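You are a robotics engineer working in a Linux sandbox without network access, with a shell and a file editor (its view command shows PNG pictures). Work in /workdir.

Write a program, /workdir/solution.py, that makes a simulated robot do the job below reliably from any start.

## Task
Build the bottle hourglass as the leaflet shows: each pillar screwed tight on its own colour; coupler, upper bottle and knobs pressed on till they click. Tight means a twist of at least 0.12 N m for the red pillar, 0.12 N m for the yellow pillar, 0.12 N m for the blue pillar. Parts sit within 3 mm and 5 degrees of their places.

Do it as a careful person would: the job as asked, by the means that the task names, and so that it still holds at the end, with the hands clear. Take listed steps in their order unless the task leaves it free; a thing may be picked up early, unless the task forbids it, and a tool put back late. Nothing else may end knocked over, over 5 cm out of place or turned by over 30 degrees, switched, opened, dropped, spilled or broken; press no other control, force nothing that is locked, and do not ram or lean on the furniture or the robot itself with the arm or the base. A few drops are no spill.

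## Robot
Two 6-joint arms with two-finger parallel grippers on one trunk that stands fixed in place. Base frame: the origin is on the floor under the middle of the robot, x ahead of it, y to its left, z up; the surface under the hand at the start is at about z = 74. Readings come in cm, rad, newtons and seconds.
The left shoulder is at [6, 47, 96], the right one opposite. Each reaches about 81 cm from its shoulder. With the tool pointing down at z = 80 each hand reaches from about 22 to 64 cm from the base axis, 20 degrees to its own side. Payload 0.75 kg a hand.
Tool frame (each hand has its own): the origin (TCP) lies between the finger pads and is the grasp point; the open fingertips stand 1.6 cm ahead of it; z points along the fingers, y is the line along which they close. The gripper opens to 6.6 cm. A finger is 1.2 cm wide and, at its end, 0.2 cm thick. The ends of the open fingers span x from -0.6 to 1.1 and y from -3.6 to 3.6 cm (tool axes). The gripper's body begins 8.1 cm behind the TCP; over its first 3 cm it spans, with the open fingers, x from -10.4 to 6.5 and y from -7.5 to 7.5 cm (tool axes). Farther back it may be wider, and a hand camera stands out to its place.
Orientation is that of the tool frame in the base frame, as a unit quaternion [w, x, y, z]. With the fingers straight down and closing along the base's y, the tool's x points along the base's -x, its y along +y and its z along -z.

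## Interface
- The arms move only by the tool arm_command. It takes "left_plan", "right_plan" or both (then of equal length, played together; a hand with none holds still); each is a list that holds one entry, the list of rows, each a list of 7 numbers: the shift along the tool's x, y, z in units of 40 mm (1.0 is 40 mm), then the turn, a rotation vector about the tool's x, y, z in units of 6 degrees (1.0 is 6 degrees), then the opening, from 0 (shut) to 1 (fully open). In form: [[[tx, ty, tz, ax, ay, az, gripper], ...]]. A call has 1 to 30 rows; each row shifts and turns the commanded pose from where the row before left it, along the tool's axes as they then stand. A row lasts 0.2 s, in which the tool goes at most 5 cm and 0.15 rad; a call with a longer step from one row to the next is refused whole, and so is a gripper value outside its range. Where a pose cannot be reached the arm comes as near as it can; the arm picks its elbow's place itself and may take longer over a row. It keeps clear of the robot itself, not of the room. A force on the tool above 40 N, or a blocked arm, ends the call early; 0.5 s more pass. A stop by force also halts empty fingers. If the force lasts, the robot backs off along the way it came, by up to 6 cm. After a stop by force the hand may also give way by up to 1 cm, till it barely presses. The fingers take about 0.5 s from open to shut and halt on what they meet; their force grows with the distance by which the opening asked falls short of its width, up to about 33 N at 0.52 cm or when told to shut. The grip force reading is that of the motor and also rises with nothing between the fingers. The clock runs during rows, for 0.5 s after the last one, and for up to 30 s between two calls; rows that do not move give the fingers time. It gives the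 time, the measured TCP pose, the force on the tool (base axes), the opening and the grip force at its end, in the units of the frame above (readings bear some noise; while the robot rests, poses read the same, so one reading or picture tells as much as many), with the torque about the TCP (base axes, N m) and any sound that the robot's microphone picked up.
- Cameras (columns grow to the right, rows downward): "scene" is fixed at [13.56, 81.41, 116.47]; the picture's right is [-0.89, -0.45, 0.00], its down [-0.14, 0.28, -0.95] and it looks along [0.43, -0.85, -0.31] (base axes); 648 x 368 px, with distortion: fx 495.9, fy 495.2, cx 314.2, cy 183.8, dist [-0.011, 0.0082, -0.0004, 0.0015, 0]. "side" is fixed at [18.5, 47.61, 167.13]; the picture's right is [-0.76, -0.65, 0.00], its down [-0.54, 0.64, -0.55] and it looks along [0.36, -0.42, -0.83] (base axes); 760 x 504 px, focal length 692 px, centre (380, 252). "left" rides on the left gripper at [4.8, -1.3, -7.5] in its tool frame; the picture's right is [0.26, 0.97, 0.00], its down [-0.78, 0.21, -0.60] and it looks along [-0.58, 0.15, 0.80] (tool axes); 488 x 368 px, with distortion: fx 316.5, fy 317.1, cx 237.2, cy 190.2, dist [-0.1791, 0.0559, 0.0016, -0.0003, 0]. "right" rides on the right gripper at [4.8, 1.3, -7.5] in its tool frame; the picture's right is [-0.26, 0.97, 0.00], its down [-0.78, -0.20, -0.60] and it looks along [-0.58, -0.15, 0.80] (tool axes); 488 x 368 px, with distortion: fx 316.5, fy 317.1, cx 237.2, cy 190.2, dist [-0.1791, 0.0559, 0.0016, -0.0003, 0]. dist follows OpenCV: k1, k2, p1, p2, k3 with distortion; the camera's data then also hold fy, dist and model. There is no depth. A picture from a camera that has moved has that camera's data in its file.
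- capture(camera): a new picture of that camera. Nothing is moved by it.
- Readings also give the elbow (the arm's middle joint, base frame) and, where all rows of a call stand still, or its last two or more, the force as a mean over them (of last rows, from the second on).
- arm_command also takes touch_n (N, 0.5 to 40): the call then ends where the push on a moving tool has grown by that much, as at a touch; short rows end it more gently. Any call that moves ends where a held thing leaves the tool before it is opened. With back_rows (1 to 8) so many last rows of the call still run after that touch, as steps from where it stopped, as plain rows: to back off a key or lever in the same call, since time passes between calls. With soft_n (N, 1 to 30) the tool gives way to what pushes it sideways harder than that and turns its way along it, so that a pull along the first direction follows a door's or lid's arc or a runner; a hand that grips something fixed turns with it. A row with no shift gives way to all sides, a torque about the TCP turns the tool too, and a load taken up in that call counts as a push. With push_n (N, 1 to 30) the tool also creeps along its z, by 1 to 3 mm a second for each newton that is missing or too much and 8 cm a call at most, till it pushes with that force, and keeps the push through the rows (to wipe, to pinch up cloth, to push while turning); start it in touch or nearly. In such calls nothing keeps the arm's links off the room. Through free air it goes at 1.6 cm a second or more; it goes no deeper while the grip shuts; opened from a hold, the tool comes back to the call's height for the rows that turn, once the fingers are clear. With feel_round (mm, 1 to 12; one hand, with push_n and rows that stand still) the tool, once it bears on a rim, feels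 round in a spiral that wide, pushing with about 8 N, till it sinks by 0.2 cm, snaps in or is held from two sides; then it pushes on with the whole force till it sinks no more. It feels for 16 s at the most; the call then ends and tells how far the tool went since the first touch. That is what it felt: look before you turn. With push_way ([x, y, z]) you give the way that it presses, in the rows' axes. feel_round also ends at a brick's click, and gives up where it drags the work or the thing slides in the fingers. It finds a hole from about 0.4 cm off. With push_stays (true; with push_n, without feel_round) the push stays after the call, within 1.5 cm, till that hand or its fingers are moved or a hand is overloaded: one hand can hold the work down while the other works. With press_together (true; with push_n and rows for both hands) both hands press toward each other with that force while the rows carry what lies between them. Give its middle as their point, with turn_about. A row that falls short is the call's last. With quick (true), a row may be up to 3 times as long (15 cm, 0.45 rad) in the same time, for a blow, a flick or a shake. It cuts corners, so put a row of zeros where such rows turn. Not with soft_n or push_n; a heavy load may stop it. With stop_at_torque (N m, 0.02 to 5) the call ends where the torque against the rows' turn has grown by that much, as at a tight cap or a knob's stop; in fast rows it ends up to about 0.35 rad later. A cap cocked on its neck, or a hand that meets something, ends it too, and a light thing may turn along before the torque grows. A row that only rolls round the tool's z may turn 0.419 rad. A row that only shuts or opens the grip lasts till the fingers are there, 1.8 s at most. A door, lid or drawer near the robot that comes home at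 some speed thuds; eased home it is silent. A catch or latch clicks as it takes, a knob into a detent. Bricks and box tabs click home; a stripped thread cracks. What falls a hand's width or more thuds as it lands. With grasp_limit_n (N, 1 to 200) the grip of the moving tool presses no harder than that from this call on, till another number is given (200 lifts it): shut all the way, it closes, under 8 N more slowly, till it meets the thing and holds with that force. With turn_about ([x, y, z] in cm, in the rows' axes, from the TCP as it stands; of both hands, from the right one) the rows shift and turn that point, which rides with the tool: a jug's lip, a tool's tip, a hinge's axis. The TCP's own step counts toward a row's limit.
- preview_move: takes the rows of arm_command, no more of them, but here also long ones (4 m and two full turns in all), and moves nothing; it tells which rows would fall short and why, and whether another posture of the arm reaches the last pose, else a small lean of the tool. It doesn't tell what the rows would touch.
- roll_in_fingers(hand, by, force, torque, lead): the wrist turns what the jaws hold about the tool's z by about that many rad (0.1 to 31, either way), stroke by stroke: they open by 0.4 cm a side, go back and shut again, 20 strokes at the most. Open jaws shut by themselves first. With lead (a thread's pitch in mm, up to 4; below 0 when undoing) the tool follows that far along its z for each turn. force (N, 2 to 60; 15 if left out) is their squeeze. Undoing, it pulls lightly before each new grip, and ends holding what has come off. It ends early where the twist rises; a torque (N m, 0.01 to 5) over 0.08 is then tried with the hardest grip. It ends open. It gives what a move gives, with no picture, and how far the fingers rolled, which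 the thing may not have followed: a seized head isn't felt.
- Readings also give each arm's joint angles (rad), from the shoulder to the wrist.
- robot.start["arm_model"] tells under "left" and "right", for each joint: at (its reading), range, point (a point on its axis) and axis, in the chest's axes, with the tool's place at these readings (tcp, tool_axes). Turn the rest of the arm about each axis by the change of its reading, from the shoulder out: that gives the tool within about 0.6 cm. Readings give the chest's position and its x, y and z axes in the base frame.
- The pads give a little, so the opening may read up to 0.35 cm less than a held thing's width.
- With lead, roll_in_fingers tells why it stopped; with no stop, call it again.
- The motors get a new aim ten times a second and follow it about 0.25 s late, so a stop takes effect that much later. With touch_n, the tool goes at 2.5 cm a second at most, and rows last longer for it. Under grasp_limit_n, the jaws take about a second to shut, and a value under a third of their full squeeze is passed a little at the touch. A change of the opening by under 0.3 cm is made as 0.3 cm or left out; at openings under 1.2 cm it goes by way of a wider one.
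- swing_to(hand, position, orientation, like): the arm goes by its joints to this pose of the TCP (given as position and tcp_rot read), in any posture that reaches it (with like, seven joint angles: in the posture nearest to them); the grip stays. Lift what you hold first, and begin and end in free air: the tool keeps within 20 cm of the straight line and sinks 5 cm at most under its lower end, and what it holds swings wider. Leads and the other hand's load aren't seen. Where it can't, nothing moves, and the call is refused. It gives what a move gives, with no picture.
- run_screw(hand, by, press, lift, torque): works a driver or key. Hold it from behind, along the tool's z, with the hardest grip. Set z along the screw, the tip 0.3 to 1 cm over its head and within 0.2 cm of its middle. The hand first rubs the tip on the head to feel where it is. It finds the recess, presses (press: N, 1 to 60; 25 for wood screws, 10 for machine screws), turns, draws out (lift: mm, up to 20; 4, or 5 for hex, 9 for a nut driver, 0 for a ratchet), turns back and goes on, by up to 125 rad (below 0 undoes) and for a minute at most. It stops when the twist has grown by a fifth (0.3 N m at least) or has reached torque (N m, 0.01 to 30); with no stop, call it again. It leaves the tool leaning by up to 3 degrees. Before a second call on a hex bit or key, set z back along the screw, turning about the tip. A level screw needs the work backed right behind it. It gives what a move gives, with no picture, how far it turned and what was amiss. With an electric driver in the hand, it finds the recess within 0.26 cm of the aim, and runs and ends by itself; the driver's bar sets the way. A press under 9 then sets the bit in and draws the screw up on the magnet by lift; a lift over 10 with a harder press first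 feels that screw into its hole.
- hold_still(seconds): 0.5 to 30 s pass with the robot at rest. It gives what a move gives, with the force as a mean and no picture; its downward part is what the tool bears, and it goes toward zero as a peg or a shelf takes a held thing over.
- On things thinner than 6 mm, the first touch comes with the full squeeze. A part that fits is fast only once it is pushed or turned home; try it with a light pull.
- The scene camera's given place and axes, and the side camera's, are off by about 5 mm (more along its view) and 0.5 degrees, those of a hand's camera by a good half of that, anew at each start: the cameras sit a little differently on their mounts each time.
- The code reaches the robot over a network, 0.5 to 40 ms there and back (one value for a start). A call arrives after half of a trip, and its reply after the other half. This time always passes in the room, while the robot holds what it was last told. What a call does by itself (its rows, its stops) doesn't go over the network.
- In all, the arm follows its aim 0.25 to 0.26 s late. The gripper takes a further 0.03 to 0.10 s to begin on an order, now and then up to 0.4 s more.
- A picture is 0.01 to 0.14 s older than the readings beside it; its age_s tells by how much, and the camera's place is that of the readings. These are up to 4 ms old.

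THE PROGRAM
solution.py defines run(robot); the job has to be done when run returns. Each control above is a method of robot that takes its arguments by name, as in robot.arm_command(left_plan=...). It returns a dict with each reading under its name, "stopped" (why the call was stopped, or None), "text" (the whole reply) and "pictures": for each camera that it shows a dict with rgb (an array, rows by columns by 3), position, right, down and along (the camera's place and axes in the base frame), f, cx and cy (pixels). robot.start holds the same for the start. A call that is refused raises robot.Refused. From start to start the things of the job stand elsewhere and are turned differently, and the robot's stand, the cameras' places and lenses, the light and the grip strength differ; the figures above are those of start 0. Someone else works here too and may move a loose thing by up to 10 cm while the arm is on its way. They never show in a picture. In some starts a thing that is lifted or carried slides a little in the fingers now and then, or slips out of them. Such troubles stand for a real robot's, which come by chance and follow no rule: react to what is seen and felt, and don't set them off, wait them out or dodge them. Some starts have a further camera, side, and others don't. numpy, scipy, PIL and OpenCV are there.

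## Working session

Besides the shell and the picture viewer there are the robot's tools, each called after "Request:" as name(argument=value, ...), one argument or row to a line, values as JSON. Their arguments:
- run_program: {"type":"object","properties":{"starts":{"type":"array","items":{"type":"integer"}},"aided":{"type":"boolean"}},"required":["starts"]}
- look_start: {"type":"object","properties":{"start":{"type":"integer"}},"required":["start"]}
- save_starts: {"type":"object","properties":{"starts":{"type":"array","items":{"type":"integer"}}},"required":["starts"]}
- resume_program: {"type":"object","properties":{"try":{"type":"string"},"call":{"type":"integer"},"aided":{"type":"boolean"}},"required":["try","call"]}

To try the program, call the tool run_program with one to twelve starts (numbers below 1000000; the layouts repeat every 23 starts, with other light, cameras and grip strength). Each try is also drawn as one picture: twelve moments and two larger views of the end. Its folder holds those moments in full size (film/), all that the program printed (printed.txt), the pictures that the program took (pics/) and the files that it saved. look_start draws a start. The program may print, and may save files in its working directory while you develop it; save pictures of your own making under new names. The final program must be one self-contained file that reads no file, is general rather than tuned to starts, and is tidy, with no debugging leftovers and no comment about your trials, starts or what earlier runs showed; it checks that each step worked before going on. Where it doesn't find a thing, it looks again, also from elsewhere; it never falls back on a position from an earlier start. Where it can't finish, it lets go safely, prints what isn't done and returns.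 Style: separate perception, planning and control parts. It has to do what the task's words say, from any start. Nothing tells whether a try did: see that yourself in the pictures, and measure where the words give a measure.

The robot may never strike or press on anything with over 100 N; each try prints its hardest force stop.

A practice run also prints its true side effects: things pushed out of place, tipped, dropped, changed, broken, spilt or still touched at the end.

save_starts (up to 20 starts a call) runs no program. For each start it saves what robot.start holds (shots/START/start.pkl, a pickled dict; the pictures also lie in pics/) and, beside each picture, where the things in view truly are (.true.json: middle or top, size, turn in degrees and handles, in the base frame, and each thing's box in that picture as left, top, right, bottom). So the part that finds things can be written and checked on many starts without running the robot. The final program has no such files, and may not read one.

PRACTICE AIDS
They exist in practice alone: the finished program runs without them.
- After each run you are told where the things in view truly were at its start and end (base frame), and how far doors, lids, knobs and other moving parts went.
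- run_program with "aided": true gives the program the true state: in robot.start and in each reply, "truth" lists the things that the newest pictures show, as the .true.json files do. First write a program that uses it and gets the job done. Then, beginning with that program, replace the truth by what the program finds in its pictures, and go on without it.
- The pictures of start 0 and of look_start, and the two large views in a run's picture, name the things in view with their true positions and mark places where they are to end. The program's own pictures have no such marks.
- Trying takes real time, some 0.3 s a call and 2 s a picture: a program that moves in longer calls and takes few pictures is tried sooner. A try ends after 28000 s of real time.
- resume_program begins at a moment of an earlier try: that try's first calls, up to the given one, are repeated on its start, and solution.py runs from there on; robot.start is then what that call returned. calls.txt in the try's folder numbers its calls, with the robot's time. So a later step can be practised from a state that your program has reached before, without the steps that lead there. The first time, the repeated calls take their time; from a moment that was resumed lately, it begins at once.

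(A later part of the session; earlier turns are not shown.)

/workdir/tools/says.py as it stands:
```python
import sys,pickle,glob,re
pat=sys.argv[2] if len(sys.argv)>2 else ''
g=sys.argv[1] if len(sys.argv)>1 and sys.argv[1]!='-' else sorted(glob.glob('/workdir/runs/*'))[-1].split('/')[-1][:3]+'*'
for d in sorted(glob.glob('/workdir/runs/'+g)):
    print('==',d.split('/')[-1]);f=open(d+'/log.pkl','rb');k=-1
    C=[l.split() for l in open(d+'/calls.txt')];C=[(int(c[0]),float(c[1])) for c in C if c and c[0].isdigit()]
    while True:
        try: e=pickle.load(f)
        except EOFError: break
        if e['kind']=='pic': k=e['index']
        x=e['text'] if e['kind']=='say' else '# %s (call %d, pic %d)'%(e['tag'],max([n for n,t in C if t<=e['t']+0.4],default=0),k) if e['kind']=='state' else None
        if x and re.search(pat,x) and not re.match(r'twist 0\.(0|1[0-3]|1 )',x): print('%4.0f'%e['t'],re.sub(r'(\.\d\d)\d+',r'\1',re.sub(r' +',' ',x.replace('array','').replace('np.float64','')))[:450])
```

```bash
cd /workdir && python tools/says.py '064_start1391' | sed -n 8,110p | cut -c1-200
```

```text
 113 land [-0.11 0.04 0. ] 0.03
 116 land [ 0.03 -0.17 0. ] 0.12
 120 land [ 0.02 -0.01 0. ] 0.10
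 122 hole [0. 0. 0.] [ 0.11 0.16 -0.52]
 130 slid [ 0.76 -0.42 -0.53]
 211 foot [32.14 4.19] [1. 1. 1. 3. 2. 2. 2. 1. 1. 2. 1. 2. 1. 2. 1. 1. 1. 1. 1. 2. 2. 2. 2. 2. 2. 2. 1. 1. 2. 1.]
 211 # calibrated (call 154, pic 49)
 217 examined red pillar True [65.2 24.16 86. ] 0
 217 neighbours []
 230 took red pillar 1.24 1.3 25 0.97
 232 DROP red pillar [62.66 24.72 89.83]
 238 find_in_fingers 0.16
 238 sight [(0, 0.0), (247, 0.24)]
 256 find_in_fingers 0.15
 256 sight [(422, 0.94), (620, 0.25)]
 273 bring [-0.39 0.1 0.32 0. -0. -0. ]
 285 SETBACK the right arm refused a move: it found no way there; nothing moved
 286 find_in_fingers 0.22
 286 sight [(534, 0.94), (563, 0.24)]
 286 RETRY the red pillar is not seen over its seat
 310 find_in_fingers 0.22
 310 sight [(0, 0.0), (324, 0.35)]
 326 find_in_fingers 0.18
 326 sight [(381, 0.96), (616, 0.31)]
 345 bring [-0.86 -0.13 -0.13 -0. 0. -0. ]
 347 find_in_fingers 0.17
 347 sight [(0, 0.0), (327, 0.36)]
 361 find_in_fingers 0.17
 361 sight [(502, 0.93), (561, 0.26)]
 380 bring [-0.78 -0.21 0.15 0. -0. 0. ]
 381 find_in_fingers 0.15
 381 sight [(0, 0.0), (320, 0.38)]
 396 find_in_fingers 0.16
 396 sight [(445, 0.91), (605, 0.33)]
 415 bring [-0.86 -0.21 0.08 -0. 0. -0. ]
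 416 find_in_fingers 0.19
 416 sight [(0, 0.0), (321, 0.37)]
 430 find_in_fingers 0.19
 430 sight [(460, 0.92), (622, 0.27)]
 448 bring [-0.44 0.3 -0.22 -0. -0. -0. ]
 460 find_in_fingers 0.25
 460 sight [(447, 0.91), (601, 0.36)]
 460 RETRY the red pillar is not seen over its seat
 482 find_in_fingers 0.26
 482 sight [(0, 0.0), (290, 0.41)]
 496 find_in_fingers 0.31
 496 sight [(524, 0.92), (585, 0.44)]
 514 bring [-0.42 -0.43 2.51 -0.03 0.05 0. ]
 516 find_in_fingers 0.39
 516 sight [(0, 0.0), (203, 0.73)]
 516 bring [ 0.28 -0.05 1.56 -0.18 -0.19 -0. ]
 523 sight [(0, 0.0), (211, 0.71)]
 523 bring [-0.07 0.02 -0.01 0.01 0. 0. ]
 532 sight [(566, 0.92), (533, 0.76)]
 534 land [-0.1 0.03 0. ] 0.23
 537 land [-0.04 0.01 0. ] 0.12
 538 enter [-0.05 0.04 0. ] [ 0.05 0.02 -0.44]
 539 press 2.0 [0.12 0.12 0.01] [-0.3 -3.3 -0.8] 1.27 
 543 sight [(247, 0.88), (410, 0.83)]
 543 seated red pillar 0.83 [0.05 0.15 0.04] 1.09
 551 sight [(195, 0.84)]
 556 holder [-3. -3.8 21.2] [-1.85 -1.43 2.81]
 607 twist 0.14 2.05 [-0.16 0.07 -0.04] -0.00
 608 twist 0.16 2.05 [ 0.12 0.19 -0.02] -0.00
 609 twist 0.15 2.05 [ 0.21 0.3 -0.07] -0.00
 614 RETRY the red pillar is no longer where it was
 625 sight [(197, 0.61)]
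 630 holder [-2.7 -3.6 22.6] [-1.73 -1.49 2.79]
 643 twist 0.14 2.05 [ 0.03 -0.01 -0.03] -0.00
 647 twist 0.14 2.05 [ 0.02 -0.03 -0.08] -0.00
 648 twist 0.26 2.01 [-0.03 -0.07 -0.09] -0.01
 654 twist 0.23 2.01 [0. 0.02 0. ] -0.01
 656 twist 0.34 2.01 [0. 0.04 0.01] -0.01
 661 sight [(969, 0.85)]
 668 TRUTH red pillar [] []
 668 # mounted red pillar (call 380, pic 102)
 674 examined yellow pillar False [65.1 15.49 85.86] 0
 687 examined yellow pillar True [62.68 14.11 86.01] 0
 687 neighbours []
 698 took yellow pillar 1.24 1.3 35 0.89
 706 sight [(126, 0.92), (164, 0.8)]
 706 bring [ 0.03 0.02 0.11 0.02 0.02 -0. ]
 717 sight [(856, 0.87), (497, 0.79)]
 720 land [-0.04 -0.01 0. ] 0.04
 722 enter [-0.02 0.05 0. ] [-0.06 0.04 -0.43]
 723 press 2.0 [-0.09 0.04 0.01] [-4.3 8.6 5.3] 1.24 
 728 sight [(431, 0.9), (363, 0.81)]
 728 seated yellow pillar 0.81 [0.01 0.13 0.02] 1.16
 737 sight [(294, 0.87)]
 742 holder [-2.4 -4.5 24.7] [-1.7 -1.25 2.77]
 774 twist 0.14 2.01 [-0.12 0.19 -0.05] -0.01
 777 twist 0.14 2.01 [ 0.1 0.23 -0.09] -0.00
 788 twist 0.15 2.05 [-0.03 0.01 -0.02] -0.01
 789 twist 0.15 2.05 [-0.02 0.01 -0.03] -0.00
 792 twist 0.15 2.05 [-0.02 0.04 -0.04] -0.00
 805 twist 0.14 2.05 [-0.25 0.09 -0.01] -0.01
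 806 twist 0.25 2.01 [-0.2 0.14 -0.04] -0.01
 813 twist 0.29 2.01 [-0.03 0.07 -0. ] -0.00
 814 twist 0.28 2.01 [-0.03 0.11 -0. ] -0.01
 815 twist 0.36 2.01 [-0.01 0.16 0.03] -0.01
 821 sight [(983, 0.78)]
 828 TRUTH yellow pillar [] []
 828 # mounted yellow pillar (call 508, pic 127)
```

```bash
cd /workdir && cat src/28_colours.py src/30_vision.py
```

```text
# Each material's colours, from pale to deep, as log(red / green) and log(blue / green), and their scatter.
COLOURS = {"red": ((0.5, -0.05), (1.6, -0.45), 0.18), "yellow": ((0.04, -0.35), (0.33, -1.95), 0.14),
           "blue": ((-0.03, 0.3), (-0.35, 0.8), 0.16), "wood": ((0.14, -0.1), (0.55, -0.5), 0.11),
           "brass": ((0.03, -0.22), (0.39, -1.4), 0.15), "cork": ((0.21, -0.33), (0.48, -0.85), 0.09),
           "sand": ((0.42, -0.35), (0.83, -1.7), 0.14), "beech": ((0.11, -0.28), (0.33, -0.5), 0.08),
           "black": ((0.0, -0.02), (0.17, -0.21), 0.12), "grey": ((-0.13, 0.11), (0.08, -0.08), 0.09),
           "tape": ((0.02, -0.06), (0.17, -0.24), 0.08)}
# By how much, at least, the log of the brightness lies under that of the picture's brighter quarter.
DARKNESS = {"black": 0.55}
DULL, SHINY = ("wood", "black", "glass"), ("brass",)


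# ======================================================================================
# Perception
# ======================================================================================

@dataclass
class Edges:
    """Points on the edges of a shape, each with a second point along its edge and a third on its face."""

    points: np.ndarray
    ahead: np.ndarray
    inside: np.ndarray
    materials: np.ndarray

    @staticmethod
    def of(points, along, inward, material):
        return Edges(points, points + 0.02 * unit(along), points + 0.02 * unit(inward), np.full(len(points), material))

    @staticmethod
    def joined(pieces):
        return Edges(*[np.concatenate(column) for column in zip(*[vars(p).values() for p in pieces])])

    def where(self, kept):
        return Edges(*[column[kept] for column in vars(self).values()])

    def moved(self, pose):
        return Edges(*[transform(pose, points) for points in (self.points, self.ahead, self.inside)], self.materials)


def lathe_edges(shape, eye, spacing):
    """The rims, paint borders and side contours of a turned shape, as seen from an eye in its frame."""
    corners, pieces = shape.profile, []
    steps = np.roll(corners, -1, axis=0) - corners
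    normals = unit(steps[:, ::-1] * [1, -1])
    for k, (radius, height) in enumerate(corners):
        material, before = shape.materials[k], shape.materials[k - 1]
        if radius > 0:
            outward = at_height(circle(1, int(2 * np.pi * radius / spacing) + 6), 0)
            points, along = outward * radius + height * UP, np.cross(UP, outward)
            seen = [np.sum((eye - points) * (outward * r + z * UP), axis=1) > 0 for r, z in normals[[k - 1, k]]]
            bend = normals[k - 1] @ steps[k] / np.linalg.norm(steps[k])
            marked = seen[0] & seen[1] & (material != before or normals[k - 1] @ normals[k] < 0.7)
            faces = (before, -steps[k - 1]), (material, steps[k])
            for side, (face, (r, z)) in enumerate(faces):
                kept = seen[side] & ~seen[1 - side] & (bend < 0) | marked & (side == (before in DULL))
                pieces.append(Edges.of(points, along, outward * r + z * UP, face).where(kept))
        if normals[k, 0] > 0.2:
            count = int(np.linalg.norm(steps[k]) / spacing) + 1
            r, z = (corners[k] + np.outer((np.arange(count) + 0.5) / count, steps[k])).T
            cosine = (r - normals[k, 1] / normals[k, 0] * (eye[2] - z)) / max(np.hypot(*eye[:2]), 1e-6)
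            for way in (1, -1):
                angles = heading(eye) + way * np.arccos(np.clip(cosine, -1, 1))
                outward = np.c_[np.cos(angles), np.sin(angles), 0 * angles]
                contour = Edges.of(outward * r[:, None] + np.outer(z, UP), outward * steps[k, 0] + steps[k, 1] * UP,
                                   -outward * normals[k, 0] - normals[k, 1] * UP, material)
                pieces.append(contour.where(abs(cosine) < 0.97))
    return Edges.joined(pieces)


def plate_edges(shape, eye, spacing):
    """The outline of a plate and the holes and paint spots on the face that an eye in its frame sees."""
    near, far = (shape.height, 0) if eye[2] > shape.height / 2 else (0, shape.height)
    rim = along_polyline(np.vstack([shape.corners, shape.corners[:1]]), 1.5 * spacing)
    middles, along = (rim[1:] + rim[:-1]) / 2, at_height(np.diff(rim, axis=0), 0)
    inward = np.cross(UP, along)
    facing = np.sum((eye - at_height(middles, far)) * inward, axis=1) < 0
    pieces = [Edges.of(at_height(middles, near), along, inward, shape.material),
              Edges.of(at_height(middles, far), along, 0 * along + (near - far) * UP, shape.material).where(facing)]
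    for radius, centre, material in [(*hole, "hole") for hole in shape.holes] + shape.spots:
        outward = at_height(circle(1, int(2 * np.pi * radius / spacing) + 6), 0)
        pieces.append(Edges.of(outward * radius + [*centre, near], np.cross(UP, outward), -outward, material))
    return Edges.joined(pieces)


def hidden(points, eyes, bodies, margin):
    """Which points are hidden from their eyes, found by stepping along the lines of sight."""
    rays = eyes - points
    lengths = np.linalg.norm(rays, axis=1)
    rays, covered = rays / lengths[:, None], np.zeros(len(points), bool)
    for body in bodies:
        into = inverse(body.pose)
        starts, ways = transform(into, points), rays @ into[:3, :3].T + 1e-9
        bounds = np.array([body.shape.points.min(0) - 0.3, body.shape.points.max(0) + 0.3])
        crossings = np.sort((bounds[:, None] - starts) / ways, axis=0)
        first, last = np.maximum(crossings[0].max(1), 0.2), np.minimum(crossings[1].min(1), lengths - 2)
        rows = np.flatnonzero((first < last) & ~covered)
        if len(rows):
            travel = np.linspace(first[rows], last[rows], 8 + 2 * int((last - first)[rows].max()))
            distances = body.shape.distance(starts[rows] + travel[..., None] * ways[rows])
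            covered[rows] = np.any(distances < np.minimum(margin, 0.25 * travel - 0.1), axis=0)
    return covered


def colour_likeness(rgb, material):
    """How like a material each pixel's colour is, from 0 to 255."""
    pale, deep, scatter = COLOURS[material]
    red, green, blue = cv2.split(np.log(rgb + 8))
    u, v, (du, dv) = red - green - pale[0], blue - green - pale[1], np.subtract(deep, pale).tolist()
    share = np.clip((u * du + v * dv) / (du * du + dv * dv), 0, 1)
    misfit = ((u - share * du) ** 2 + (v - share * dv) ** 2) / scatter ** 2
    if material in DARKNESS:
        misfit += (np.maximum(green - np.percentile(green[::8, ::8], 75) + DARKNESS[material], 0) / 0.25) ** 2
    if material in SHINY:
        misfit *= np.clip((235 - rgb[..., 1]) / 30, 0, 1)
    return (255 * np.exp(-misfit / 2)).astype(np.uint8)


class Picture:
    """A picture with its camera, and the pieces of the robot that may be in the way."""

    def __init__(self, data, arm, q, robot_bodies):
        self.arm, self.q, self.given, self.robot_bodies = arm, q, camera_pose(data), robot_bodies
        self.camera, self.maps = arm.true_camera(q, self.given), {}
        self.focal = np.array([data["f"], data.get("fy", data["f"])])
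        self.centre = np.array([data["cx"], data["cy"]])
        self.distortion = np.array(data.get("dist", np.zeros(5)), float)
        self.size = np.array(data["rgb"].shape[1::-1])
        self.rgb = cv2.GaussianBlur(data["rgb"].astype(np.float32), (0, 0), 0.7)
        dx, dy = [cv2.Sobel(self.rgb, cv2.CV_32F, *order, scale=1 / 8) for order in ((1, 0), (0, 1))]
        self.slopes = np.dstack([(dx * dx).sum(2), 2 * (dx * dy).sum(2), (dy * dy).sum(2)])

    def project(self, points, camera=None):
        """Pixels of points; those far out of view come to lie outside the picture."""
        seen = transform(inverse(self.camera if camera is None else camera), points)
        flat = np.clip(seen[..., :2] / np.maximum(seen[..., 2:], 0.01), -1.4, 1.4)
        k1, k2, p1, p2, k3 = self.distortion
        x, y = flat[..., 0], flat[..., 1]
        r = x * x + y * y
        skew = np.stack([2 * p1 * x * y + p2 * (r + 2 * x * x), p1 * (r + 2 * y * y) + 2 * p2 * x * y], axis=-1)
        return (flat * (1 + r * (k1 + r * (k2 + r * k3)))[..., None] + skew) * self.focal + self.centre

    def on_level(self, pixels, height):
        """The points at a height that are seen at these pixels."""
        matrix = np.array([[self.focal[0], 0, self.centre[0]], [0, self.focal[1], self.centre[1]], [0, 0, 1]])
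        flat = cv2.undistortPoints(np.asarray(pixels, float).reshape(-1, 1, 2), matrix, self.distortion)[:, 0]
        rays = at_height(flat, 1) @ self.camera[:3, :3].T
        return self.camera[:3, 3] + rays * (height - self.camera[2, 3]) / np.minimum(rays[:, 2:], -0.01)

    def within(self, pixels, border=3):
        return np.all((pixels > border) & (pixels < self.size - border), axis=-1)

    def shows(self, points, others=()):
        shown = self.within(self.project(points))
        shown[shown] = ~hidden(points[shown], self.camera[:3, 3], [*self.robot_bodies, *others], 0.15)
        return shown

    def outline(self, body, step):
        """The edges that a body turns to the camera, about `step` pixels apart."""
        eye = transform(inverse(body.pose), self.camera[:3, 3])
        spacing = step * np.linalg.norm(self.camera[:3, 3] - body.middle) / self.focal[0]
        edges = Edges.joined([(lathe_edges if isinstance(look, Lathe) else plate_edges)(look, eye, spacing)
                              for look in body.shape.looks]).moved(body.pose)
        return edges.where(~hidden(edges.points, self.camera[:3, 3], opaque([body]), -0.07))

    def edges(self, body, others, step=4.0):
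        """The edges of a body that are in view."""
        edges = self.outline(body, step)
        return edges.where(self.shows(edges.points, opaque([other for other in others if other is not body])))

    def trace(self, edges):
        """The pixels of edges, and their normals in the picture, pointing off their faces."""
        pixels = self.project(edges.points)
        normals = unit(self.project(edges.ahead) - pixels)[:, ::-1] * [1, -1]
        inward = np.sum(normals * (self.project(edges.inside) - pixels), axis=1) > 0
        return pixels, normals * np.where(inward, -1, 1)[:, None]

    def fits(self, edges, normals, spots):
        """How well each edge, with its normal, suits the picture at each of a row of pixels."""
        slopes, (x, y) = sample(self.slopes, spots), normals.T[..., None].astype(np.float32)
        across = (slopes[..., 0] * (1.7 * x * x - 0.7) + slopes[..., 1] * (1.7 * x * y)
                  + slopes[..., 2] * (1.7 * y * y - 0.7))
        strength = np.sqrt(np.maximum(across, 0))
        return strength / (strength + 5) * self.likeness(edges.materials, spots - 1.5 * normals[:, None])

    def vote(self, edges, reach):
        """The shift in pixels, up to `reach`, at which the edges fit the picture best."""
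        pixels, normals = self.trace(edges)
        ticks = np.arange(-int(reach), int(reach) + 1) * 1.0
        shifts = np.stack(np.meshgrid(ticks, ticks), axis=-1).reshape(-1, 2)
        scores = self.fits(edges, normals, pixels[:, None] + shifts).mean(0)
        return shifts[np.argmax(scores * (1 - 0.15 * np.sum(shifts ** 2, axis=1) / max(reach, 1) ** 2))]

    def likeness(self, materials, spots):
        """How well the colours at some pixels suit the materials, one material for each row of them."""
        found = np.ones(spots.shape[:2], np.float32)
        for material in set(materials) & set(COLOURS):
            found[materials == material] = 0.2 + 0.8 / 255 * sample(self.map(material), spots[materials == material])
        return found

    def map(self, material):
        if material not in self.maps:
            self.maps[material] = colour_likeness(self.rgb / self.arm.cast, material)
        return self.maps[material]

    def free_view(self):
        """A mask of the pixels that the camera's own fingers leave free."""
        if "free" not in self.maps:
            mask = self.maps["free"] = np.pad(np.ones(self.size[::-1] - 8, np.uint8), 4)
            for body in self.robot_bodies:
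                points = transform(body.pose, body.shape.points)
                if body.name == "finger" and np.linalg.norm(body.pose[:3, 3] - self.camera[:3, 3]) < 12:
                    cv2.fillConvexPoly(mask, cv2.convexHull(self.project(points).astype(np.int32)), 0)
        return self.maps["free"]

    def match(self, edges, reach, shift=(0, 0)):
        """For each edge, the offset along its normal to the step in colour that suits it best, and a weight.

        A step counts by how much it stands out from the shading beside it.
        """
        pixels, normals = self.trace(edges)
        ticks = np.arange(-np.ceil(reach) - 3, np.ceil(reach) + 3.1, 0.5)
        spots = (pixels + shift)[:, None] + ticks[:, None] * normals[:, None]
        colours = sum(sample(self.rgb, spots + side * normals[:, None, ::-1] * [1, -1], cv2.INTER_CUBIC)
                      for side in (-1, 0, 1)) / 3
        slopes = np.linalg.norm(colours[:, 2:] - colours[:, :-2], axis=2)
        before, slope, after, ticks = slopes[:, 4:-6], slopes[:, 5:-5], slopes[:, 6:-4], ticks[6:-6]
        step = np.maximum(slope - np.minimum(slopes[:, :-10], slopes[:, 10:]) - 1, 0)
        weights = ((slope >= before) & (slope > after)) * step / (step + 4)
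        weights *= self.likeness(edges.materials, spots[:, 6:-6] - 1.5 * normals[:, None])
        best = np.arange(len(pixels)), np.argmax(weights * np.exp(-0.7 * (ticks / reach) ** 2), axis=1)
        finer = 0.25 * (before - after)[best] / np.minimum((before - 2 * slope + after)[best], -1e-6)
        return ticks[best[1]] + np.clip(finer, -0.3, 0.3) + normals @ shift, weights[best]


def sample(image, spots, interpolation=cv2.INTER_LINEAR):
    return cv2.remap(image, spots.astype(np.float32), None, interpolation, borderMode=cv2.BORDER_REPLICATE)


def opaque(bodies):
    return [Body(body.name, look, body.pose) for body in bodies for look in body.shape.looks if not look.clear]


STILL = np.full(6, 1e-4)


@dataclass
class Guess:
    """Bodies that move as one, and the spread of their shift and of their turn about a pivot, along some axes."""

    bodies: list
    spread: np.ndarray
    pivot: np.ndarray = None
    axes: np.ndarray = field(default_factory=lambda: np.eye(3))
    support: np.ndarray = None

    def prior(self):
        """The inverse of its covariance. A turned part is kept from spinning, which no picture would show."""
        scale, first = np.kron(np.eye(2), self.axes) / self.spread, self.bodies[0]
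        spin = np.r_[np.zeros(3), first.pose[:3, 2]] * 1000 * isinstance(first.shape, Lathe)
        return scale @ scale.T + np.outer(spin, spin)


def share_found(guess):
    """The share of a fitted guess's edges that lie on edges in the pictures; few edges count for less."""
    return guess.support.sum() / (len(guess.support) + 4)


class Fit:
    """Moves guessed bodies, and the cameras a little, till their edges lie on the edges in the pictures."""

    CAMERA_SPREAD = np.array([0.12] * 3 + [0.2 * DEG] * 3)
    BANDS = (3.5, 3.0, 2.5, 2.0, 2.0)
    EDGE_NOISE = 0.5

    def __init__(self, pictures, guesses, others=(), camera_spread=CAMERA_SPREAD):
        self.pictures, self.guesses = pictures, guesses
        self.others = list({*others, *[body for guess in guesses for body in guess.bodies]})
        self.pivots = [guess.bodies[0].middle if guess.pivot is None else guess.pivot for guess in guesses]
        self.pivots += [picture.camera[:3, 3] for picture in pictures]
        cameras = np.broadcast_to(camera_spread, (len(pictures), 6))
        self.prior = block_diag(*[guess.prior() for guess in guesses], np.diag(cameras.ravel() ** -2))
        self.changes = np.zeros((len(self.pivots), 6))
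        self.leeway = [np.linalg.norm(guess.spread[:3]) + 0.2 for guess in guesses]

    def run(self, reach=28):
        """Each guess is first searched for, up to `reach` pixels off; with none it is only refined."""
        for stage, band in list(enumerate(self.BANDS))[0 if reach else 3:]:
            pairs = []
            for (i, guess), (k, picture) in itertools.product(enumerate(self.guesses), enumerate(self.pictures)):
                edges = Edges.joined([picture.edges(body, self.others) for body in guess.bodies
                                      if not isinstance(body.shape, Convex)])
                if len(edges.points) < 8:
                    continue
                scale = picture.focal[0] / np.linalg.norm(edges.points.mean(0) - picture.camera[:3, 3])
                shift = np.zeros(2) if stage else picture.vote(edges, min(1.3 * self.leeway[i] * scale + 2, reach))
                pixels, normals = picture.trace(edges)
                offsets, weights = picture.match(edges, band, shift)
                pairs.append([i, k, edges.points, normals, np.sum(pixels * normals, axis=1) + offsets, weights])
            for softness in (band / 2 if stage else 8, band / 2, band / 3):
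                misses = self.improve(pairs, softness)
        for i, guess in enumerate(self.guesses):
            fits = [np.minimum(pair[5] / 0.5, 1) / (1 + miss ** 4) for pair, miss in zip(pairs, misses) if pair[0] == i]
            guess.support = np.concatenate(fits + [np.zeros(0)])
        return self

    def improve(self, pairs, softness):
        """One Gauss-Newton step; it gives each edge's miss in pixels."""
        normal, gradient, misses = self.prior.copy(), self.prior @ self.changes.ravel(), []
        for i, k, points, normals, targets, weights in pairs:
            picture, j = self.pictures[k], len(self.guesses) + k
            offsets = np.sum(picture.project(points + 0.01 * np.eye(4, 3)[:, None]) * normals, axis=2)
            slopes, miss = (offsets[:3] - offsets[3]).T / 0.01, offsets[3] - targets
            jacobian = np.zeros((len(points), *self.changes.shape))
            jacobian[:, i] = np.c_[slopes, np.cross(points - self.pivots[i], slopes)]
            jacobian[:, j] = -np.c_[slopes, np.cross(points - self.pivots[j], slopes)]
            jacobian = jacobian.reshape(len(points), -1)
            weighted = jacobian.T * weights / (1 + (miss / softness) ** 2) ** 2 / self.EDGE_NOISE ** 2
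            normal, gradient = normal + weighted @ jacobian, gradient + weighted @ miss
            misses.append(miss)
        self.covariance = np.linalg.inv(normal)
        steps = -(self.covariance @ gradient).reshape(-1, 6)
        motions = [make_pose(pivot) @ small_pose(step) @ make_pose(-pivot) for pivot, step in zip(self.pivots, steps)]
        for guess, motion in zip(self.guesses, motions):
            for body in guess.bodies:
                body.pose = motion @ body.pose
        for picture, motion in zip(self.pictures, motions[len(self.guesses):]):
            picture.camera = motion @ picture.camera
        for pair in pairs:
            pair[2] = transform(motions[pair[0]], pair[2])
        self.changes, self.pivots = self.changes + steps, self.pivots + steps[:, :3]
        return misses
```

```bash
cd /workdir && cat src/55_parts.py
```

```text
HOVER = 0.6
FIRM_PUSH = 29
TIGHT_PILLAR = 1.45
FINGERTIPS, FINGER_CORNER = np.array([0.35, 0, 1.5]), np.array([0.85, 0, 1.47])
KNURL = 17 * UP


@dataclass(eq=False)
class Part(Body):
    """A part of the leaflet: its seat in the foot's frame, the side whose hand fits it, and how it does so.

    `grips` serve for fitting it and `handles` for only moving it. The part goes onto its base by `depth`, under
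    a push of `force`, and slides the last `drop` by its own weight; carried, it may tilt by `lean`.
    """

    seat: np.ndarray = None
    base: Body = None
    side: int = LEFT
    grips: list = None
    handles: list = None
    depth: float = 0.0
    force: float = 8.0
    clicks: bool = False
    lean: float = np.pi
    drop: float = 0.0


def handles(height, width, depth):
    """Grips round a turned part at a height, from all directions."""
    pitches = (0, 20, -20, 40, -40, 52, -52, 62, -62, 72, -72, 85, -85)
    return grips([0, 0, height], pitches, width, min(width + 1.4, 6.6), depth)


def ball_handles(part):
    """Grips on a knob as on a ball: from above and at any heading, however it lies."""
    centre = make_pose(part.shape.middle, part.pose[:3, :3].T)
    return [replace(grip, pose=centre @ grip.pose) for azimuth in np.arange(18) * 20 * DEG
            for grip in grips([0, 0, 0.15], (68, 56, 42), 2.1, 3.0, 1.35, azimuth, across=0.75)]


def leaflet(foot):
    """The parts in the order in which they go on the foot."""
    parts = []

    def add(name, shape, height, base, side, holds, spare_holds, depth, spot=(0, 0), **push):
        parts.append(Part(name, shape, None, make_pose([*spot, height]), base, side, holds, spare_holds, depth, **push))
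        return parts[-1]

    steep, posts = (60, 50, 70, 40, 80), list(zip(PILLAR_COLOURS, PILLAR_SPOTS))
    holds = (grips([0, 0, 10.3], (25, 15, 35, 45), 1.3, 3.4, 0.2)
             + grips([0, 0, 10.3], (25, 12, 38), 1.3, 3.4, 0.95, drawback=0.4))
    pillars = [add(f"{colour} pillar", PILLARS[colour], 1.75, foot, LEFT, holds, handles(10.3, 1.3, 0.95), 0.45, spot)
               for colour, spot in posts]
    holds = [grip for y in (2.45, -2.45) for grip in grips([0.15, y, 2.47], (29.5, 28), 0.4, 1.3, 0.6)]
    cup = add("lower cup", LOWER_CUP, 1.28, foot, RIGHT, holds, handles(1.55, 5.25, 1.1), 0.9)
    holds = grips([0, 0, 8.1], (20, 10, 30), 1.7, 2.6, 0.3)
    sand = add("sand bottle", SAND_BOTTLE, 2.64, cup, RIGHT, holds, handles(3.6, 4.2, 0.6), 1.0, lean=0.5)
    holds = [grip for pitch, height in ((18, 2.3), (20, 2.55), (23, 2.45), (26, 2.3), (30, 2.1))
             for grip in grips([0, 0, height], [pitch], 2.6, 3.3, 1.15, drawback=0.05 * (pitch - 18))]
    coupler = add("coupler", COUPLER, 10.24, sand, RIGHT, holds, handles(1.5, 2.6, 0.9) + handles(2.2, 2.6, 0.9), 1.4,
                  force=FIRM_PUSH, clicks=True)
    holds = grips([0, 0, 7.9], steep, 4.2, 5.2, 0.6)
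    empty = add("empty bottle", EMPTY_BOTTLE, 11.84, coupler, RIGHT, holds, handles(5.4, 4.2, 0.6), 1.4,
                force=FIRM_PUSH, clicks=True)
    holds = grips([0, 0, 1.82], steep, 1.2, 2.6, 1.25)
    lid = add("upper cup", UPPER_CUP, 19.84, empty, RIGHT, holds, handles(0.72, 5.25, 1.25), 1.0)
    holds = [grip for way in (0, np.pi) for grip in grips([2.9, 0, 0.5], (65, 55, 75, 45, 85), 2.1, 3.6, 1.25, way)]
    add("yoke", YOKE, 21.34, lid, LEFT, holds, holds, 2.8)
    holds = (grips([0, 0, 0.35], (70, 60, 80, 50), 1.8, 3.2, 1.44, across=0.6)
             + grips([0, 0, 0.42], (55, 48, 42, 65), 1.8, 2.6, 1.44, across=0.78, drawback=0.3))
    for (colour, spot), pillar in zip(posts, pillars):
        add(f"collar on the {colour} pillar", COLLAR, 22.34, pillar, LEFT, holds, holds, 1.8, spot, drop=0.4)
    holds = (grips([0, 0, 1.1], (65, 55, 75, 45, 35, 25, 15, 5), 2.0, 3.4, 1.05)
             + grips([0, 0, 1.05], (60, 50, 42, 70), 2.0, 2.9, 1.25, across=0.65, drawback=0.3))
    for (colour, spot), pillar in zip(posts, pillars):
        add(f"knob on the {colour} pillar", KNOB, 23.14, pillar, LEFT, holds, handles(1.05, 2.0, 1.15), 1.0, spot,
            force=FIRM_PUSH, clicks=True)
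    return parts


@dataclass
class Transfer:
    """The grip, stance and opening for taking a part, and where to rest it if it cannot go to its seat at once."""

    merit: float
    grip: Grip
    stance: Stance
    opening: float
    rest: np.ndarray = None


def gaps_of_frame(foot):
    """The level ways out between the pillars."""
    return [foot.pose[:3, :3] @ level((60 + 120 * k) * DEG) for k in range(3)]


def seating_stance(space, part, grip, foot, least=ROOMY):
    return best_stance(space, part.shape, shifted(foot.pose @ part.seat, part.drop * UP), grip,
                       part.depth - part.drop + HOVER, grip.opening, gaps_of_frame(foot), least)


def still_fits(space, way, motion, opening):
    """Whether a way out, moved a little, can still be gone and leaves the hand about as much room as before."""
    arm, fingers = space.arm, Load(opening)
    poses = [motion @ arm.true_pose(q) for q in way]
    change = difference(poses[0], arm.true_pose(way[0]))
    far = np.linalg.norm(change[:3]) > 0.8 or np.linalg.norm(change[3:]) > 0.12
    if far or arm.line(way[-1], poses[::-1], 0.3) is None:
        return False
    moved = [arm.nearest_posture(pose, q, 0.3) for pose, q in zip(poses, way)]
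    return np.all(space.solid.gaps(moved, fingers) > np.minimum(space.solid.gaps(way, fingers), 0.8) - 0.25)


def takings(space, part, pose, holds, foot, least):
    """The ways to take a part from a pose by each of some grips, with the fingers wide open where there is room."""
    on_frame = np.linalg.norm((pose - foot.pose)[:2, 3]) < FOOT.radius
    lift = part.depth + HOVER if on_frame else 3.5 if part.shape.height > 12 else 2.0
    ways = gaps_of_frame(foot) if on_frame else ()
    for grip in holds:
        found = []
        for opening in (min(max(grip.opening, grip.width + 1.9), 6.6), grip.opening):
            stance = best_stance(space, part.shape, pose, grip, lift, opening, ways, least)
            if stance is not None:
                merit = 0.5 * stance.merit - grip.drawback + 0.1 * (opening - grip.opening)
                found.append(Transfer(merit, grip, stance, opening))
                if stance.merit > 0.5:
                    break
        if found:
            yield max(found, key=lambda transfer: transfer.merit)


def transfers(space, part, pose, foot, least=ROOMY):
    """The ways to take a part from a pose straight to its seat."""
    for transfer in takings(space, part, pose, part.grips, foot, least):
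        seating = seating_stance(space, part, transfer.grip, foot)
        if seating is not None:
            transfer.merit += seating.merit
            yield transfer


def room_at(space, spots):
    """The distance from spots to the nearest thing that is no floor."""
    return np.min([shape.distance(transform(into, spots)) for body, (shape, into) in zip(space.bodies, space.obstacles)
                   if body.name != "tray floor"], axis=0)


def resting_places(space, part):
    """Poses in which a part can rest at a handy, free spot: standing, then tilted as it is, then lying."""
    spots = np.array(list(itertools.product(range(32, 61), part.side * np.arange(8, 43), [TRAY_FLOOR + 0.3])))
    room = room_at(space, spots) - max(part.shape.radius, part.shape.height / 2)
    merits = np.minimum(room, 5) - 0.15 * np.abs(np.linalg.norm((spots - space.arm.shoulder)[:, :2], axis=1) - 44)
    standing = [np.eye(3)] * (part.shape not in PILLARS.values())
    tilts = [tilt_of(part.pose)] * int(part.shape is KNOB and tilt_of(part.pose) > 1) or [np.pi / 2]
    lying = [about_z(k * np.pi / 4) @ about_y(tilt) for tilt in tilts for k in range(8) if part.shape is not YOKE]
    for _ in range(2):
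        spot = spots[np.argmax(merits)]
        merits[np.linalg.norm(spots - spot, axis=1) < 7] = -np.inf
        for rotation in standing + lying:
            yield resting(part.shape, rotation, spot, floor_under(spot, space.bodies))


def resting_stance(space, part, pose, grip):
    return best_stance(space, part.shape, pose, grip, 2.0, min(grip.width + 1.2, 6.6))


def plan_transfer(space, part, foot, least=ROOMY):
    """The best way to take a part from where it lies to its seat or, failing that, to a better rest; or None."""
    direct = max(transfers(space, part, part.pose, foot, least), key=lambda transfer: transfer.merit, default=None)
    if direct is not None:
        return direct
    moves = list(takings(space, part, part.pose, part.handles, foot, least))
    if not moves and part.shape is KNOB:
        moves = list(takings(space, part, part.pose, ball_handles(part), foot, least))
    moves.sort(key=lambda transfer: -transfer.merit)
    halfway = None
    for pose in resting_places(space, part) if moves else []:
        move = next((move for move in moves if resting_stance(space, part, pose, move.grip)), None)
        if move is not None and any(transfers(space, part, pose, foot)):
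            return replace(move, rest=pose)
        if move is not None and halfway is None and tilt_of(pose) < tilt_of(part.pose) - 1:
            halfway = replace(move, rest=pose)
    return halfway


def way_onto(space, body, foot, radii, pitches, opening=0):
    """The postures from fingertips just over the top of a body, at one of some radii, out into free air."""
    speck, ways, best = tube(0.1, 0, 0.1, "wood"), gaps_of_frame(foot), (-np.inf, None)
    for rank, (radius, pitch) in enumerate(itertools.product(radii, pitches)):
        grip = grips([-radius, 0, 0.9 + body.shape.height], [pitch], 0, 0, FINGERTIPS[2])[0]
        stance = best[0] < 0.3 - 0.05 * rank and best_stance(space, speck, body.pose, grip, 0, opening, ways)
        if stance and stance.merit - 0.05 * rank > best[0]:
            best = stance.merit - 0.05 * rank, stance.empty if opening else stance.loaded
    if best[1] is None:
        raise NoWay(f"the {space.arm.name} hand cannot reach the top of the {body.name}")
    return best[1]


def plan_dragging(space, part, foot):
    """The way onto a part that is hemmed in and a free shift after which it can be taken, or None."""
    shifts = at_height(np.vstack([circle(2.5, 12), circle(5, 12)]), 0)
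    room = room_at(space, part.middle + np.linspace(0, 1, 11)[:, None, None] * shifts)
    free = room.min(0) > np.minimum(room[0], part.shape.radius + 0.5) - 0.05
    shifts = shifts[free][np.argsort(0.2 * np.linalg.norm(shifts, axis=1)[free] - room[-1, free])]
    for pitch in (62, 52, 44, 38):
        with contextlib.suppress(NoWay):
            way = way_onto(space, part, foot, [0], [pitch])
            low = shifted(space.arm.true_pose(way[0]), -0.7 * UP)
            for shift in shifts:
                line = space.arm.line(way[0], [low, shifted(low, shift)])
                if (line and space.gaps(line, Load(0)).min() > GRAZING
                        and any(transfers(space, part, shifted(part.pose, shift), foot))):
                    return way, shift
    return None


def way_to_knurl(space, pillar):
    """The postures from upright fingers at both sides of a pillar's knurl out into free air."""
    knurl = transform(pillar.pose, KNURL)
    inward = unit((space.arm.shoulder - knurl) * [1, 1, 0])
    q = space.arm.nearest_posture(make_pose(knurl, leaning(heading(-inward), np.pi / 2)), np.zeros(6))
    way = [] if q is None else space.way_out(q, Load(3.6), 0, [unit(inward + rise * UP) for rise in (0, 0.6, 1.5)])[1]
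    if not way:
        raise NoWay(f"the {pillar.name} is out of reach from above")
    return way


def onto(pose, target, shape):
    """The least motion that takes a shape from a pose to one that looks the same as the target."""
    rotation = aligning(pose[:3, 2], target[:3, 2])
    if isinstance(shape, Plate):
        twist = heading((target[:3, :3].T @ rotation @ pose[:3, :3])[:, 0])
        rotation = turn(-target[:3, 2] * wrapped(twist, 2 * np.pi / shape.symmetry)) @ rotation
    middle = transform(pose, shape.middle)
    return make_pose(transform(target, shape.middle) - rotation @ middle, rotation)


def watching_postures(space, points, occluders, load, elevations):
    """Two postures from which a camera sees some points well, from different sides."""
    views, target = [], points.mean(0)
    for swerve, elevation in itertools.product(range(-60, 61, 20), elevations):
        q = nearest_view(space, target, 12, swerve, elevation, 0, load)
        if q is not None:
            eye = (space.arm.true_pose(q) @ space.arm.true_mount())[:3, 3]
            seen = 1 - hidden(points, eye, occluders, 0.2).mean()
            worth = (seen + 0.05) ** 2 / np.linalg.norm(eye - target) * np.cos(elevation * DEG)
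            views.append((worth, heading(eye - target), q))
    pair = max(itertools.combinations(views, 2), default=views,
               key=lambda ab: ab[0][0] * ab[1][0] * (abs(np.sin(ab[0][1] - ab[1][1])) + 0.05))
    return [q for _, _, q in sorted(pair, key=lambda view: view[0])]


def foot_path(foot, things, shoulder):
    """Where to slide the foot's middle, step by step, so that a hand can stand upright over each pillar."""
    cells = np.stack(np.meshgrid(np.arange(27, 64, 0.5), np.arange(-20, 20, 0.5), indexing="ij"), axis=-1)
    points = np.vstack([transform(body.pose, body.shape.points)[:, :2] for body in things if body is not foot])
    room = KDTree(points).query(cells)[0] - FOOT.radius
    pillars = transform(foot.pose, at_height(PILLAR_SPOTS, 0))[:, :2] - foot.pose[:2, 3]
    reach = np.linalg.norm(cells[..., None, :] + pillars - shoulder[:2], axis=-1).max(-1)
    costs = 0.3 * (np.maximum(reach - 53, 0) ** 2 + np.maximum(4 - room, 0) ** 2
                   + np.maximum(32 - cells[..., 0], 0) ** 2 + 0.2 * np.maximum(cells[..., 1] - 4, 0) ** 2)
    tolls, ends = 0.01 + 0.003 * np.maximum(4 - room, 0) ** 3, costs
    for _ in range(150):
        costs = np.minimum(ends, tolls + np.minimum(minimum_filter(costs, footprint=[[0, 1, 0], [1, 0, 1], [0, 1, 0]]),
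                                                    minimum_filter(costs, 3) + 0.4 * tolls))
    path = [np.unravel_index(np.linalg.norm(cells - foot.pose[:2, 3], axis=-1).argmin(), costs.shape)]
    while costs[path[-1]] < ends[path[-1]]:
        around = itertools.product(*[range(max(k - 1, 0), min(k + 2, n)) for k, n in zip(path[-1], costs.shape)])
        path.append(min(around, key=lambda cell: costs[cell]))
    return uniform_filter1d(np.array([cells[cell] for cell in path]), 7, axis=0, mode="nearest")
```

```bash
cd /workdir && cat src/60_hand.py; grep -n "PILLARS" -A8 src/20_shapes.py | head -40
```

```text
# ======================================================================================
# Control
# ======================================================================================

class Setback(Exception):
    """A move did not go as planned; the step that made it may be tried again."""


class NoWay(Setback):
    """A move was not begun, since no free way was found for it."""


class Refusal(Setback):
    """The robot did not take a move."""


class JointPlay:
    """How the soft joints trail their aims: they sag, and friction holds them within a band."""

    STIFFNESS = np.array([80, 250, 230, 55, 72, 20])
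    # Per joint, in mrad: a constant, the sag per N m, the friction and its rise per N m; then a
    # further constant and friction that hold only round the present posture.
    TYPICAL = np.array([[0, 0, 4.8, 0, 0, 0], [0, 2.92, 2.8, 1.37, 0, 0], [0, 2.5, 5, 1, 0, 0],
                        [0, 25, 2.4, 4, 0, 0], [1, 7, 2.5, 2, 0, 0], [0, 0, 4.3, 0, 0, 0]]) / 1000
    SPREAD = np.array([[1, 1, 2, 1, 1, 1.5], [2, 0.3, 2, 0.3, 2, 1.5], [2, 0.4, 2.5, 0.4, 2, 1.5],
                       [1, 15, 1, 4, 5, 3], [2, 3, 1, 2, 3, 2], [1, 1, 1.5, 1, 2, 2]]) / 1000
    NOISE = np.array([1.5, 1.8, 2, 5, 4, 5]) / 1000

    def __init__(self, arm):
        self.arm = arm
        self.terms = self.TYPICAL.copy()
        self.covariance = np.array([np.diag(row ** 2) for row in self.SPREAD])

    def features(self, q, way, exerted=0):
        torques, ones = self.arm.gravity_torques(q), np.ones(6)
        return np.c_[ones, torques, -way, -way * np.abs(torques - exerted), ones, -way]

    def aim_for(self, q, way, force=(0, 0, 0)):
        """The aim that brings the joints to q, moving this way, with the hand exerting a force."""
        exerted = self.arm.jacobian(q)[:3].T @ force / 100
        return q - np.sum(self.features(q, way, exerted) * self.terms, axis=1) + exerted / self.STIFFNESS

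    def learn(self, q, aim, runs):
        """Takes in the end of a free move, with the signed lengths of the joints' last runs."""
        kept = np.r_[np.ones(4), np.full(2, 0.97 * np.exp(-np.abs(runs).max()))]
        self.terms *= kept
        for j, features in enumerate(self.features(q, np.sign(runs))):
            covariance = self.covariance[j] * np.outer(kept, kept) + np.diag((1 - kept ** 2) * self.SPREAD[j] ** 2)
            surprise, spread = q[j] - aim[j] - features @ self.terms[j], covariance @ features
            noise = self.NOISE[j] ** 2 + (0.008 * np.exp(-abs(runs[j]) / 0.005)) ** 2 + (surprise / 4) ** 2
            self.terms[j] += spread * surprise / (features @ spread + noise)
            self.covariance[j] = covariance - np.outer(spread, spread) / (features @ spread + noise)


class Hand:
    """Moves one hand to true poses, making up for its arm's sag and friction."""

    FULL_OPENING = 6.6

    def __init__(self, robot, name, start):
        self.robot, self.name = robot, name
        self.arm = ArmModel(name, start)
        self.play = JointPlay(self.arm)
        self.opening = self.FULL_OPENING
        self.way = np.zeros(6)
        self.other = self.held = self.hold = None
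        self.gripped, self.attempts, self.drifts = 0.0, 0, []
        self.way_out, self.heard = [], ""
        self.take_readings(start)
        self.aim = self.play.aim_for(self.q, self.way)
        self.goal = self.q

    @property
    def pose(self):
        return self.arm.true_pose(self.q)

    @property
    def load(self):
        if self.held is None:
            return Load(self.opening)
        return Load(self.width, self.held.shape, self.hold, max(tilt_of(self.held.pose), self.held.lean) + 0.1)

    @property
    def clicked(self):
        return "snap" in self.heard or "click" in self.heard

    def bodies(self):
        return self.arm.bodies(self.q, self.width)

    def take_readings(self, reply):
        """The position reading is finer than the joint readings and is used to sharpen them."""
        q = np.delete(np.array(reply[self.name + "_joint angles"], float), 2)
        jacobian = self.arm.jacobian(q)[:3]
        miss = np.array(reply[self.name + "_position"]) - self.arm.read_pose(q)[:3, 3]
        self.q = q + jacobian.T @ np.linalg.solve(jacobian @ jacobian.T + 30 * np.eye(3), miss)
        self.width = reply[self.name + "_grip_width"]
        self.force = np.array(reply[self.name + "_wrist_force"])
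        self.twist = reply[self.name + "_wrist_torque"][2]
        self.reply = reply
        if self.held is not None:
            self.held.pose = self.pose @ self.hold

    def call(self, control, **arguments):
        try:
            self.take_readings(control(**arguments))
        except self.robot.Refused as refusal:
            raise Refusal(f"the {self.name} arm refused a move: {refusal}") from refusal
        self.other.take_readings(self.reply)
        self.heard += str(self.reply.get("heard", ""))
        if self.reply["stopped"]:
            for hand in (self, self.other):
                hand.aim = hand.goal = hand.q
        for hand in (self, self.other):
            if hand.held is not None and hand.width < max(hand.gripped - 0.6, 0.4 * hand.gripped):
                lost, hand.held = hand.held, None
                lost.pose = resting(lost.shape, np.eye(3), lost.middle, TABLE)
                raise Setback(f"the {lost.name} slipped out of the fingers")
        if self.reply["stopped"]:
            raise Setback(f"the {self.name} arm was {self.reply['stopped']}")
        if "out of reach" in self.reply["text"]:
            self.aim, self.goal = self.play.aim_for(self.q, self.way), self.q
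            raise Setback(f"the {self.name} arm fell short")

    def play_aims(self, aims, **options):
        """Sends joint aims as rows, one each."""
        for first in range(0, len(aims), 30):
            rows = []
            for aim in aims[first:first + 30]:
                step = inverse(self.arm.read_pose(self.aim)) @ self.arm.read_pose(aim)
                rows.append([*step[:3, 3] / 4, *turn_vector(step[:3, :3]) / (6 * DEG),
                             self.opening / self.FULL_OPENING])
                self.aim = aim
            self.call(self.robot.arm_command, **{self.name + "_plan": [np.array(rows).tolist()]}, **options)

    def swing(self, route):
        """Goes through postures by the joints, in free air.

        Rows keep it to that way. The robot's own swing, which may take another, is used for the last bit alone:
        it sets the aim anew.
        """
        stops, q = [self.goal, *route[:-1]], route[-1]
        travel = q - stops[-1]
        stops += [q - 0.3 * travel / np.abs(travel).max()] if np.abs(travel).max() > 0.5 else []
        if len(stops) > 1:
            self.follow([p for a, b in zip(stops, stops[1:])
                         for p in np.linspace(a, b, int(np.abs(b - a).max() / 0.06) + 2)[1:]], 4.0)
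            self.check_posture()
        aim = self.play.aim_for(q, np.sign(travel))
        pose = self.arm.read_pose(aim)
        try:
            self.call(self.robot.swing_to, hand=self.name, position=pose[:3, 3].tolist(),
                      orientation=np.roll(Rotation.from_matrix(pose[:3, :3]).as_quat(), 1).tolist(),
                      like=np.insert(aim, 2, 0).tolist())
        except Refusal:
            self.play_aims(self.paced(list(np.linspace(self.aim, aim, 8)), 3.0))
        self.aim, self.goal, self.way = aim, q, np.sign(travel)
        self.check_posture()
        self.play.learn(self.q, self.aim, travel)

    def check_posture(self):
        if np.abs(self.q - self.goal)[[0, 1, 2, 4]].max() > 0.15:
            self.aim, self.goal = self.arm.nearest_reading(self.arm.read_pose(self.aim), self.q), self.q
            raise Setback(f"the {self.name} arm did not reach its posture")

    def follow(self, postures, pace=2.5, force=None):
        """Goes through postures at a pace in cm a row; a move without force teaches the model of the play."""
        aims, last, run = [self.aim], self.q, np.zeros(6)
        for q in postures:
            way = np.where(np.abs(q - last) > 0.001, np.sign(q - last), self.way)
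            run = np.where(way == self.way, run, 0) + np.abs(q - last)
            self.way, last = way, q
            aims.append(self.play.aim_for(q, way, np.zeros(3) if force is None else force))
        self.play_aims(self.paced(aims, pace))
        self.goal = postures[-1]
        if force is None:
            self.play.learn(self.q, self.aim, self.way * run)

    def paced(self, aims, pace):
        """Spreads a chain of aims over rows that keep to the pace."""
        poses = [self.arm.read_pose(aim) for aim in aims]
        steps = [difference(b, a) for a, b in zip(poses, poses[1:])]
        rows = [max(np.linalg.norm(s[:3]) / pace, np.linalg.norm(s[3:]) / 0.13, np.abs(b - a).max() / 0.22, 0.01)
                for s, a, b in zip(steps, aims, aims[1:])]
        times = np.r_[0, np.cumsum(rows)]
        ticks = np.linspace(0, times[-1], int(np.ceil(times[-1])) + 1)[1:]
        return list(np.array([np.interp(ticks, times, column) for column in np.transpose(aims)]).T)

    def move(self, *poses, **options):
        """Goes along straight lines through poses."""
        postures = self.arm.line(self.goal, poses, 0.3)
        if postures is None:
            raise Setback(f"the {self.name} arm cannot follow the line")
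        self.follow(postures, **options)

    def poses_at(self, postures, motion=np.eye(4)):
        return [motion @ self.arm.true_pose(q) for q in postures]

    def go_in(self, way_out, motion=np.eye(4)):
        """Enters a tight spot backwards along the postures of a way out, which has moved by a motion."""
        self.way_out = self.poses_at(way_out, motion)
        self.move(*self.way_out[::-1], pace=1.0)

    def withdraw(self):
        """Leaves a tight spot by the way that was laid down for it."""
        if self.way_out:
            nearest = np.argmin([np.linalg.norm(pose[:3, 3] - self.pose[:3, 3]) for pose in self.way_out])
            offset = self.pose @ inverse(self.way_out[nearest])
            self.goal = self.q
            self.move(*[offset @ pose for pose in self.way_out[min(nearest + 1, len(self.way_out) - 1):]], pace=1.0)
            self.way_out = []

    def home_in(self, pose, tolerance):
        """Corrects the hand's place, with less and less demand."""
        for allowed in tolerance * np.array([1, 1, 2.5, 3]):
            if np.linalg.norm((self.pose - pose)[:3, 3]) > allowed:
                self.goal = self.q
                self.move(pose, pace=0.6)

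    def stirring(self, point):
        """The slight turn about a point of the hand that keeps all joints running while it sinks by 1 cm.

        A joint that barely moves sticks, and the hand then neither finds its way nor gives.
        """
        jacobian = self.arm.jacobian(self.q)
        jacobian[:3] += np.cross(jacobian[3:].T, self.pose[:3, :3] @ point).T
        turns = np.array(list(itertools.product(*np.outer([0.03, 0.03, 0.06], np.linspace(-1, 1, 7)))))
        runs = np.c_[np.tile(-UP, (len(turns), 1)), turns] @ np.linalg.inv(jacobian).T
        doubts = np.linalg.norm(jacobian[:2], axis=0) * 0.004 * np.exp(-np.abs(runs) / 0.01)
        return turns[np.argmin(np.sum(doubts ** 2, axis=1) + turns ** 2 @ [0.8, 0.8, 0.2])]

    def land(self, pose, point, depth):
        """Brings a point of the hand straight down through its place at a pose, and on by a depth.

        It halts just over that place and, if it has strayed, comes down anew.
        """
        spot, stir = transform(pose, point), self.stirring(point)
        poses = [shifted(turned_about(pose, spot, turn(stir * min(drop, 0.2))), -drop * UP)
                 for drop in (-0.85, -0.55, -0.22, 0.1, depth)]
        for left in reversed(range(5)):
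            for stretch, pace in ((poses[:1], 0.8), (poses[1:3], 0.4)):
                self.goal = self.q
                self.move(*stretch, pace=pace)
            stray = (transform(self.pose, point) - spot) * [1, 1, 0]
            say('land', stray, transform(self.pose, point)[2] - spot[2])
            if np.linalg.norm(stray) < 0.09 or not left:
                break
            poses = [shifted(pose, -0.4 * stray) for pose in poses]
        self.move(*poses[3:], pace=0.5, force=np.zeros(3))

    def work_in(self, pose, point, force, sway):
        """Pushes down at a pose with a force, swaying about a point of the hand."""
        spot, stir = transform(pose, point), self.stirring(point)
        self.goal = self.q
        poses = [turned_about(pose, spot, turn(stir * sway * side)) for side in (-1, 1, 0)]
        self.move(*poses, pace=0.5, force=-force * UP)

    def push(self, pose, force):
        """Pushes straight down at a pose with a force."""
        q = self.arm.nearest_reading(inverse(self.arm.stand(self.arm.errors)) @ pose, self.q) - self.arm.errors[:6]
        self.way = np.clip(self.arm.jacobian(q)[:3].T @ (-force * UP) / 30, -1, 1)
        self.play_aims(self.paced([self.aim, self.play.aim_for(q, self.way, -force * UP)], 0.4))
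        self.goal = self.q

    def relax(self):
        """Lets the joints' aims go back to where the hand stands."""
        self.way, self.goal = np.zeros(6), self.q
        self.play_aims(self.paced([self.aim, self.play.aim_for(self.q, self.way)], 0.8))

    def roll(self, angles):
        """Turns the wrist about the fingers' direction, by one angle a row."""
        self.play_aims([self.aim - np.r_[np.zeros(5), self.arm.side * angle] for angle in np.cumsum(angles)])
        self.goal = np.r_[self.goal[:5], self.q[5]]

    def roll_to(self, angle):
        """Turns the wrist to an angle from its middle."""
        way = angle + self.arm.side * self.aim[5]
        count = int(abs(way) / 0.4) + 1
        self.roll(np.full(count, way / count))

    def grip(self, opening, limit=200):
        self.opening = float(np.clip(opening, 0, self.FULL_OPENING))
        self.play_aims([self.aim] * (3 if limit > 100 else 5), grasp_limit_n=limit)

    def shoot(self):
        data = self.robot.capture(camera=self.name)["pictures"][self.name]
        fingers = [body for body in self.bodies() if body.name == "finger"]
        return Picture(data, self.arm, self.q, fingers + self.other.bodies())
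143:PILLARS = {colour: pillar_shape(colour) for colour in PILLAR_COLOURS}
144-YOKE = yoke_shape()
145-CUP_PROFILE = [(0, 0, "beech"), (0.59, 0, "beech"), (0.68, 0.12, "beech"), (0.68, 0.92, "cork"), (2.68, 0.92, "cork"),
146-               (2.68, 2.22, "cork"), (2.28, 2.22, "cork"), (2.28, 1.22, "cork"), (0, 1.22, "cork")]
147-BOTTLE_PROFILE = [(0, 0, "glass"), (1.95, 0, "glass"), (2.19, 0.25, "glass"), (2.19, 5.16, "glass"),
148-                  (1.8, 6.1, "glass"), (1.27, 6.8, "glass"), (0.92, 7.25, "glass"), (0.92, 9, "glass"), (0, 9, "glass")]
149-LOWER_CUP, UPPER_CUP = Lathe(*CUP_PROFILE), Lathe(*flipped(CUP_PROFILE))
150-SAND_BOTTLE = Lathe(*BOTTLE_PROFILE, showing=[tube(1.93, 0, 4.18, "sand", 0.6)])
151-EMPTY_BOTTLE = Lathe(*flipped(BOTTLE_PROFILE), showing=[tube(2.25, 2.19, 5.0, "tape", 4.3)])
```

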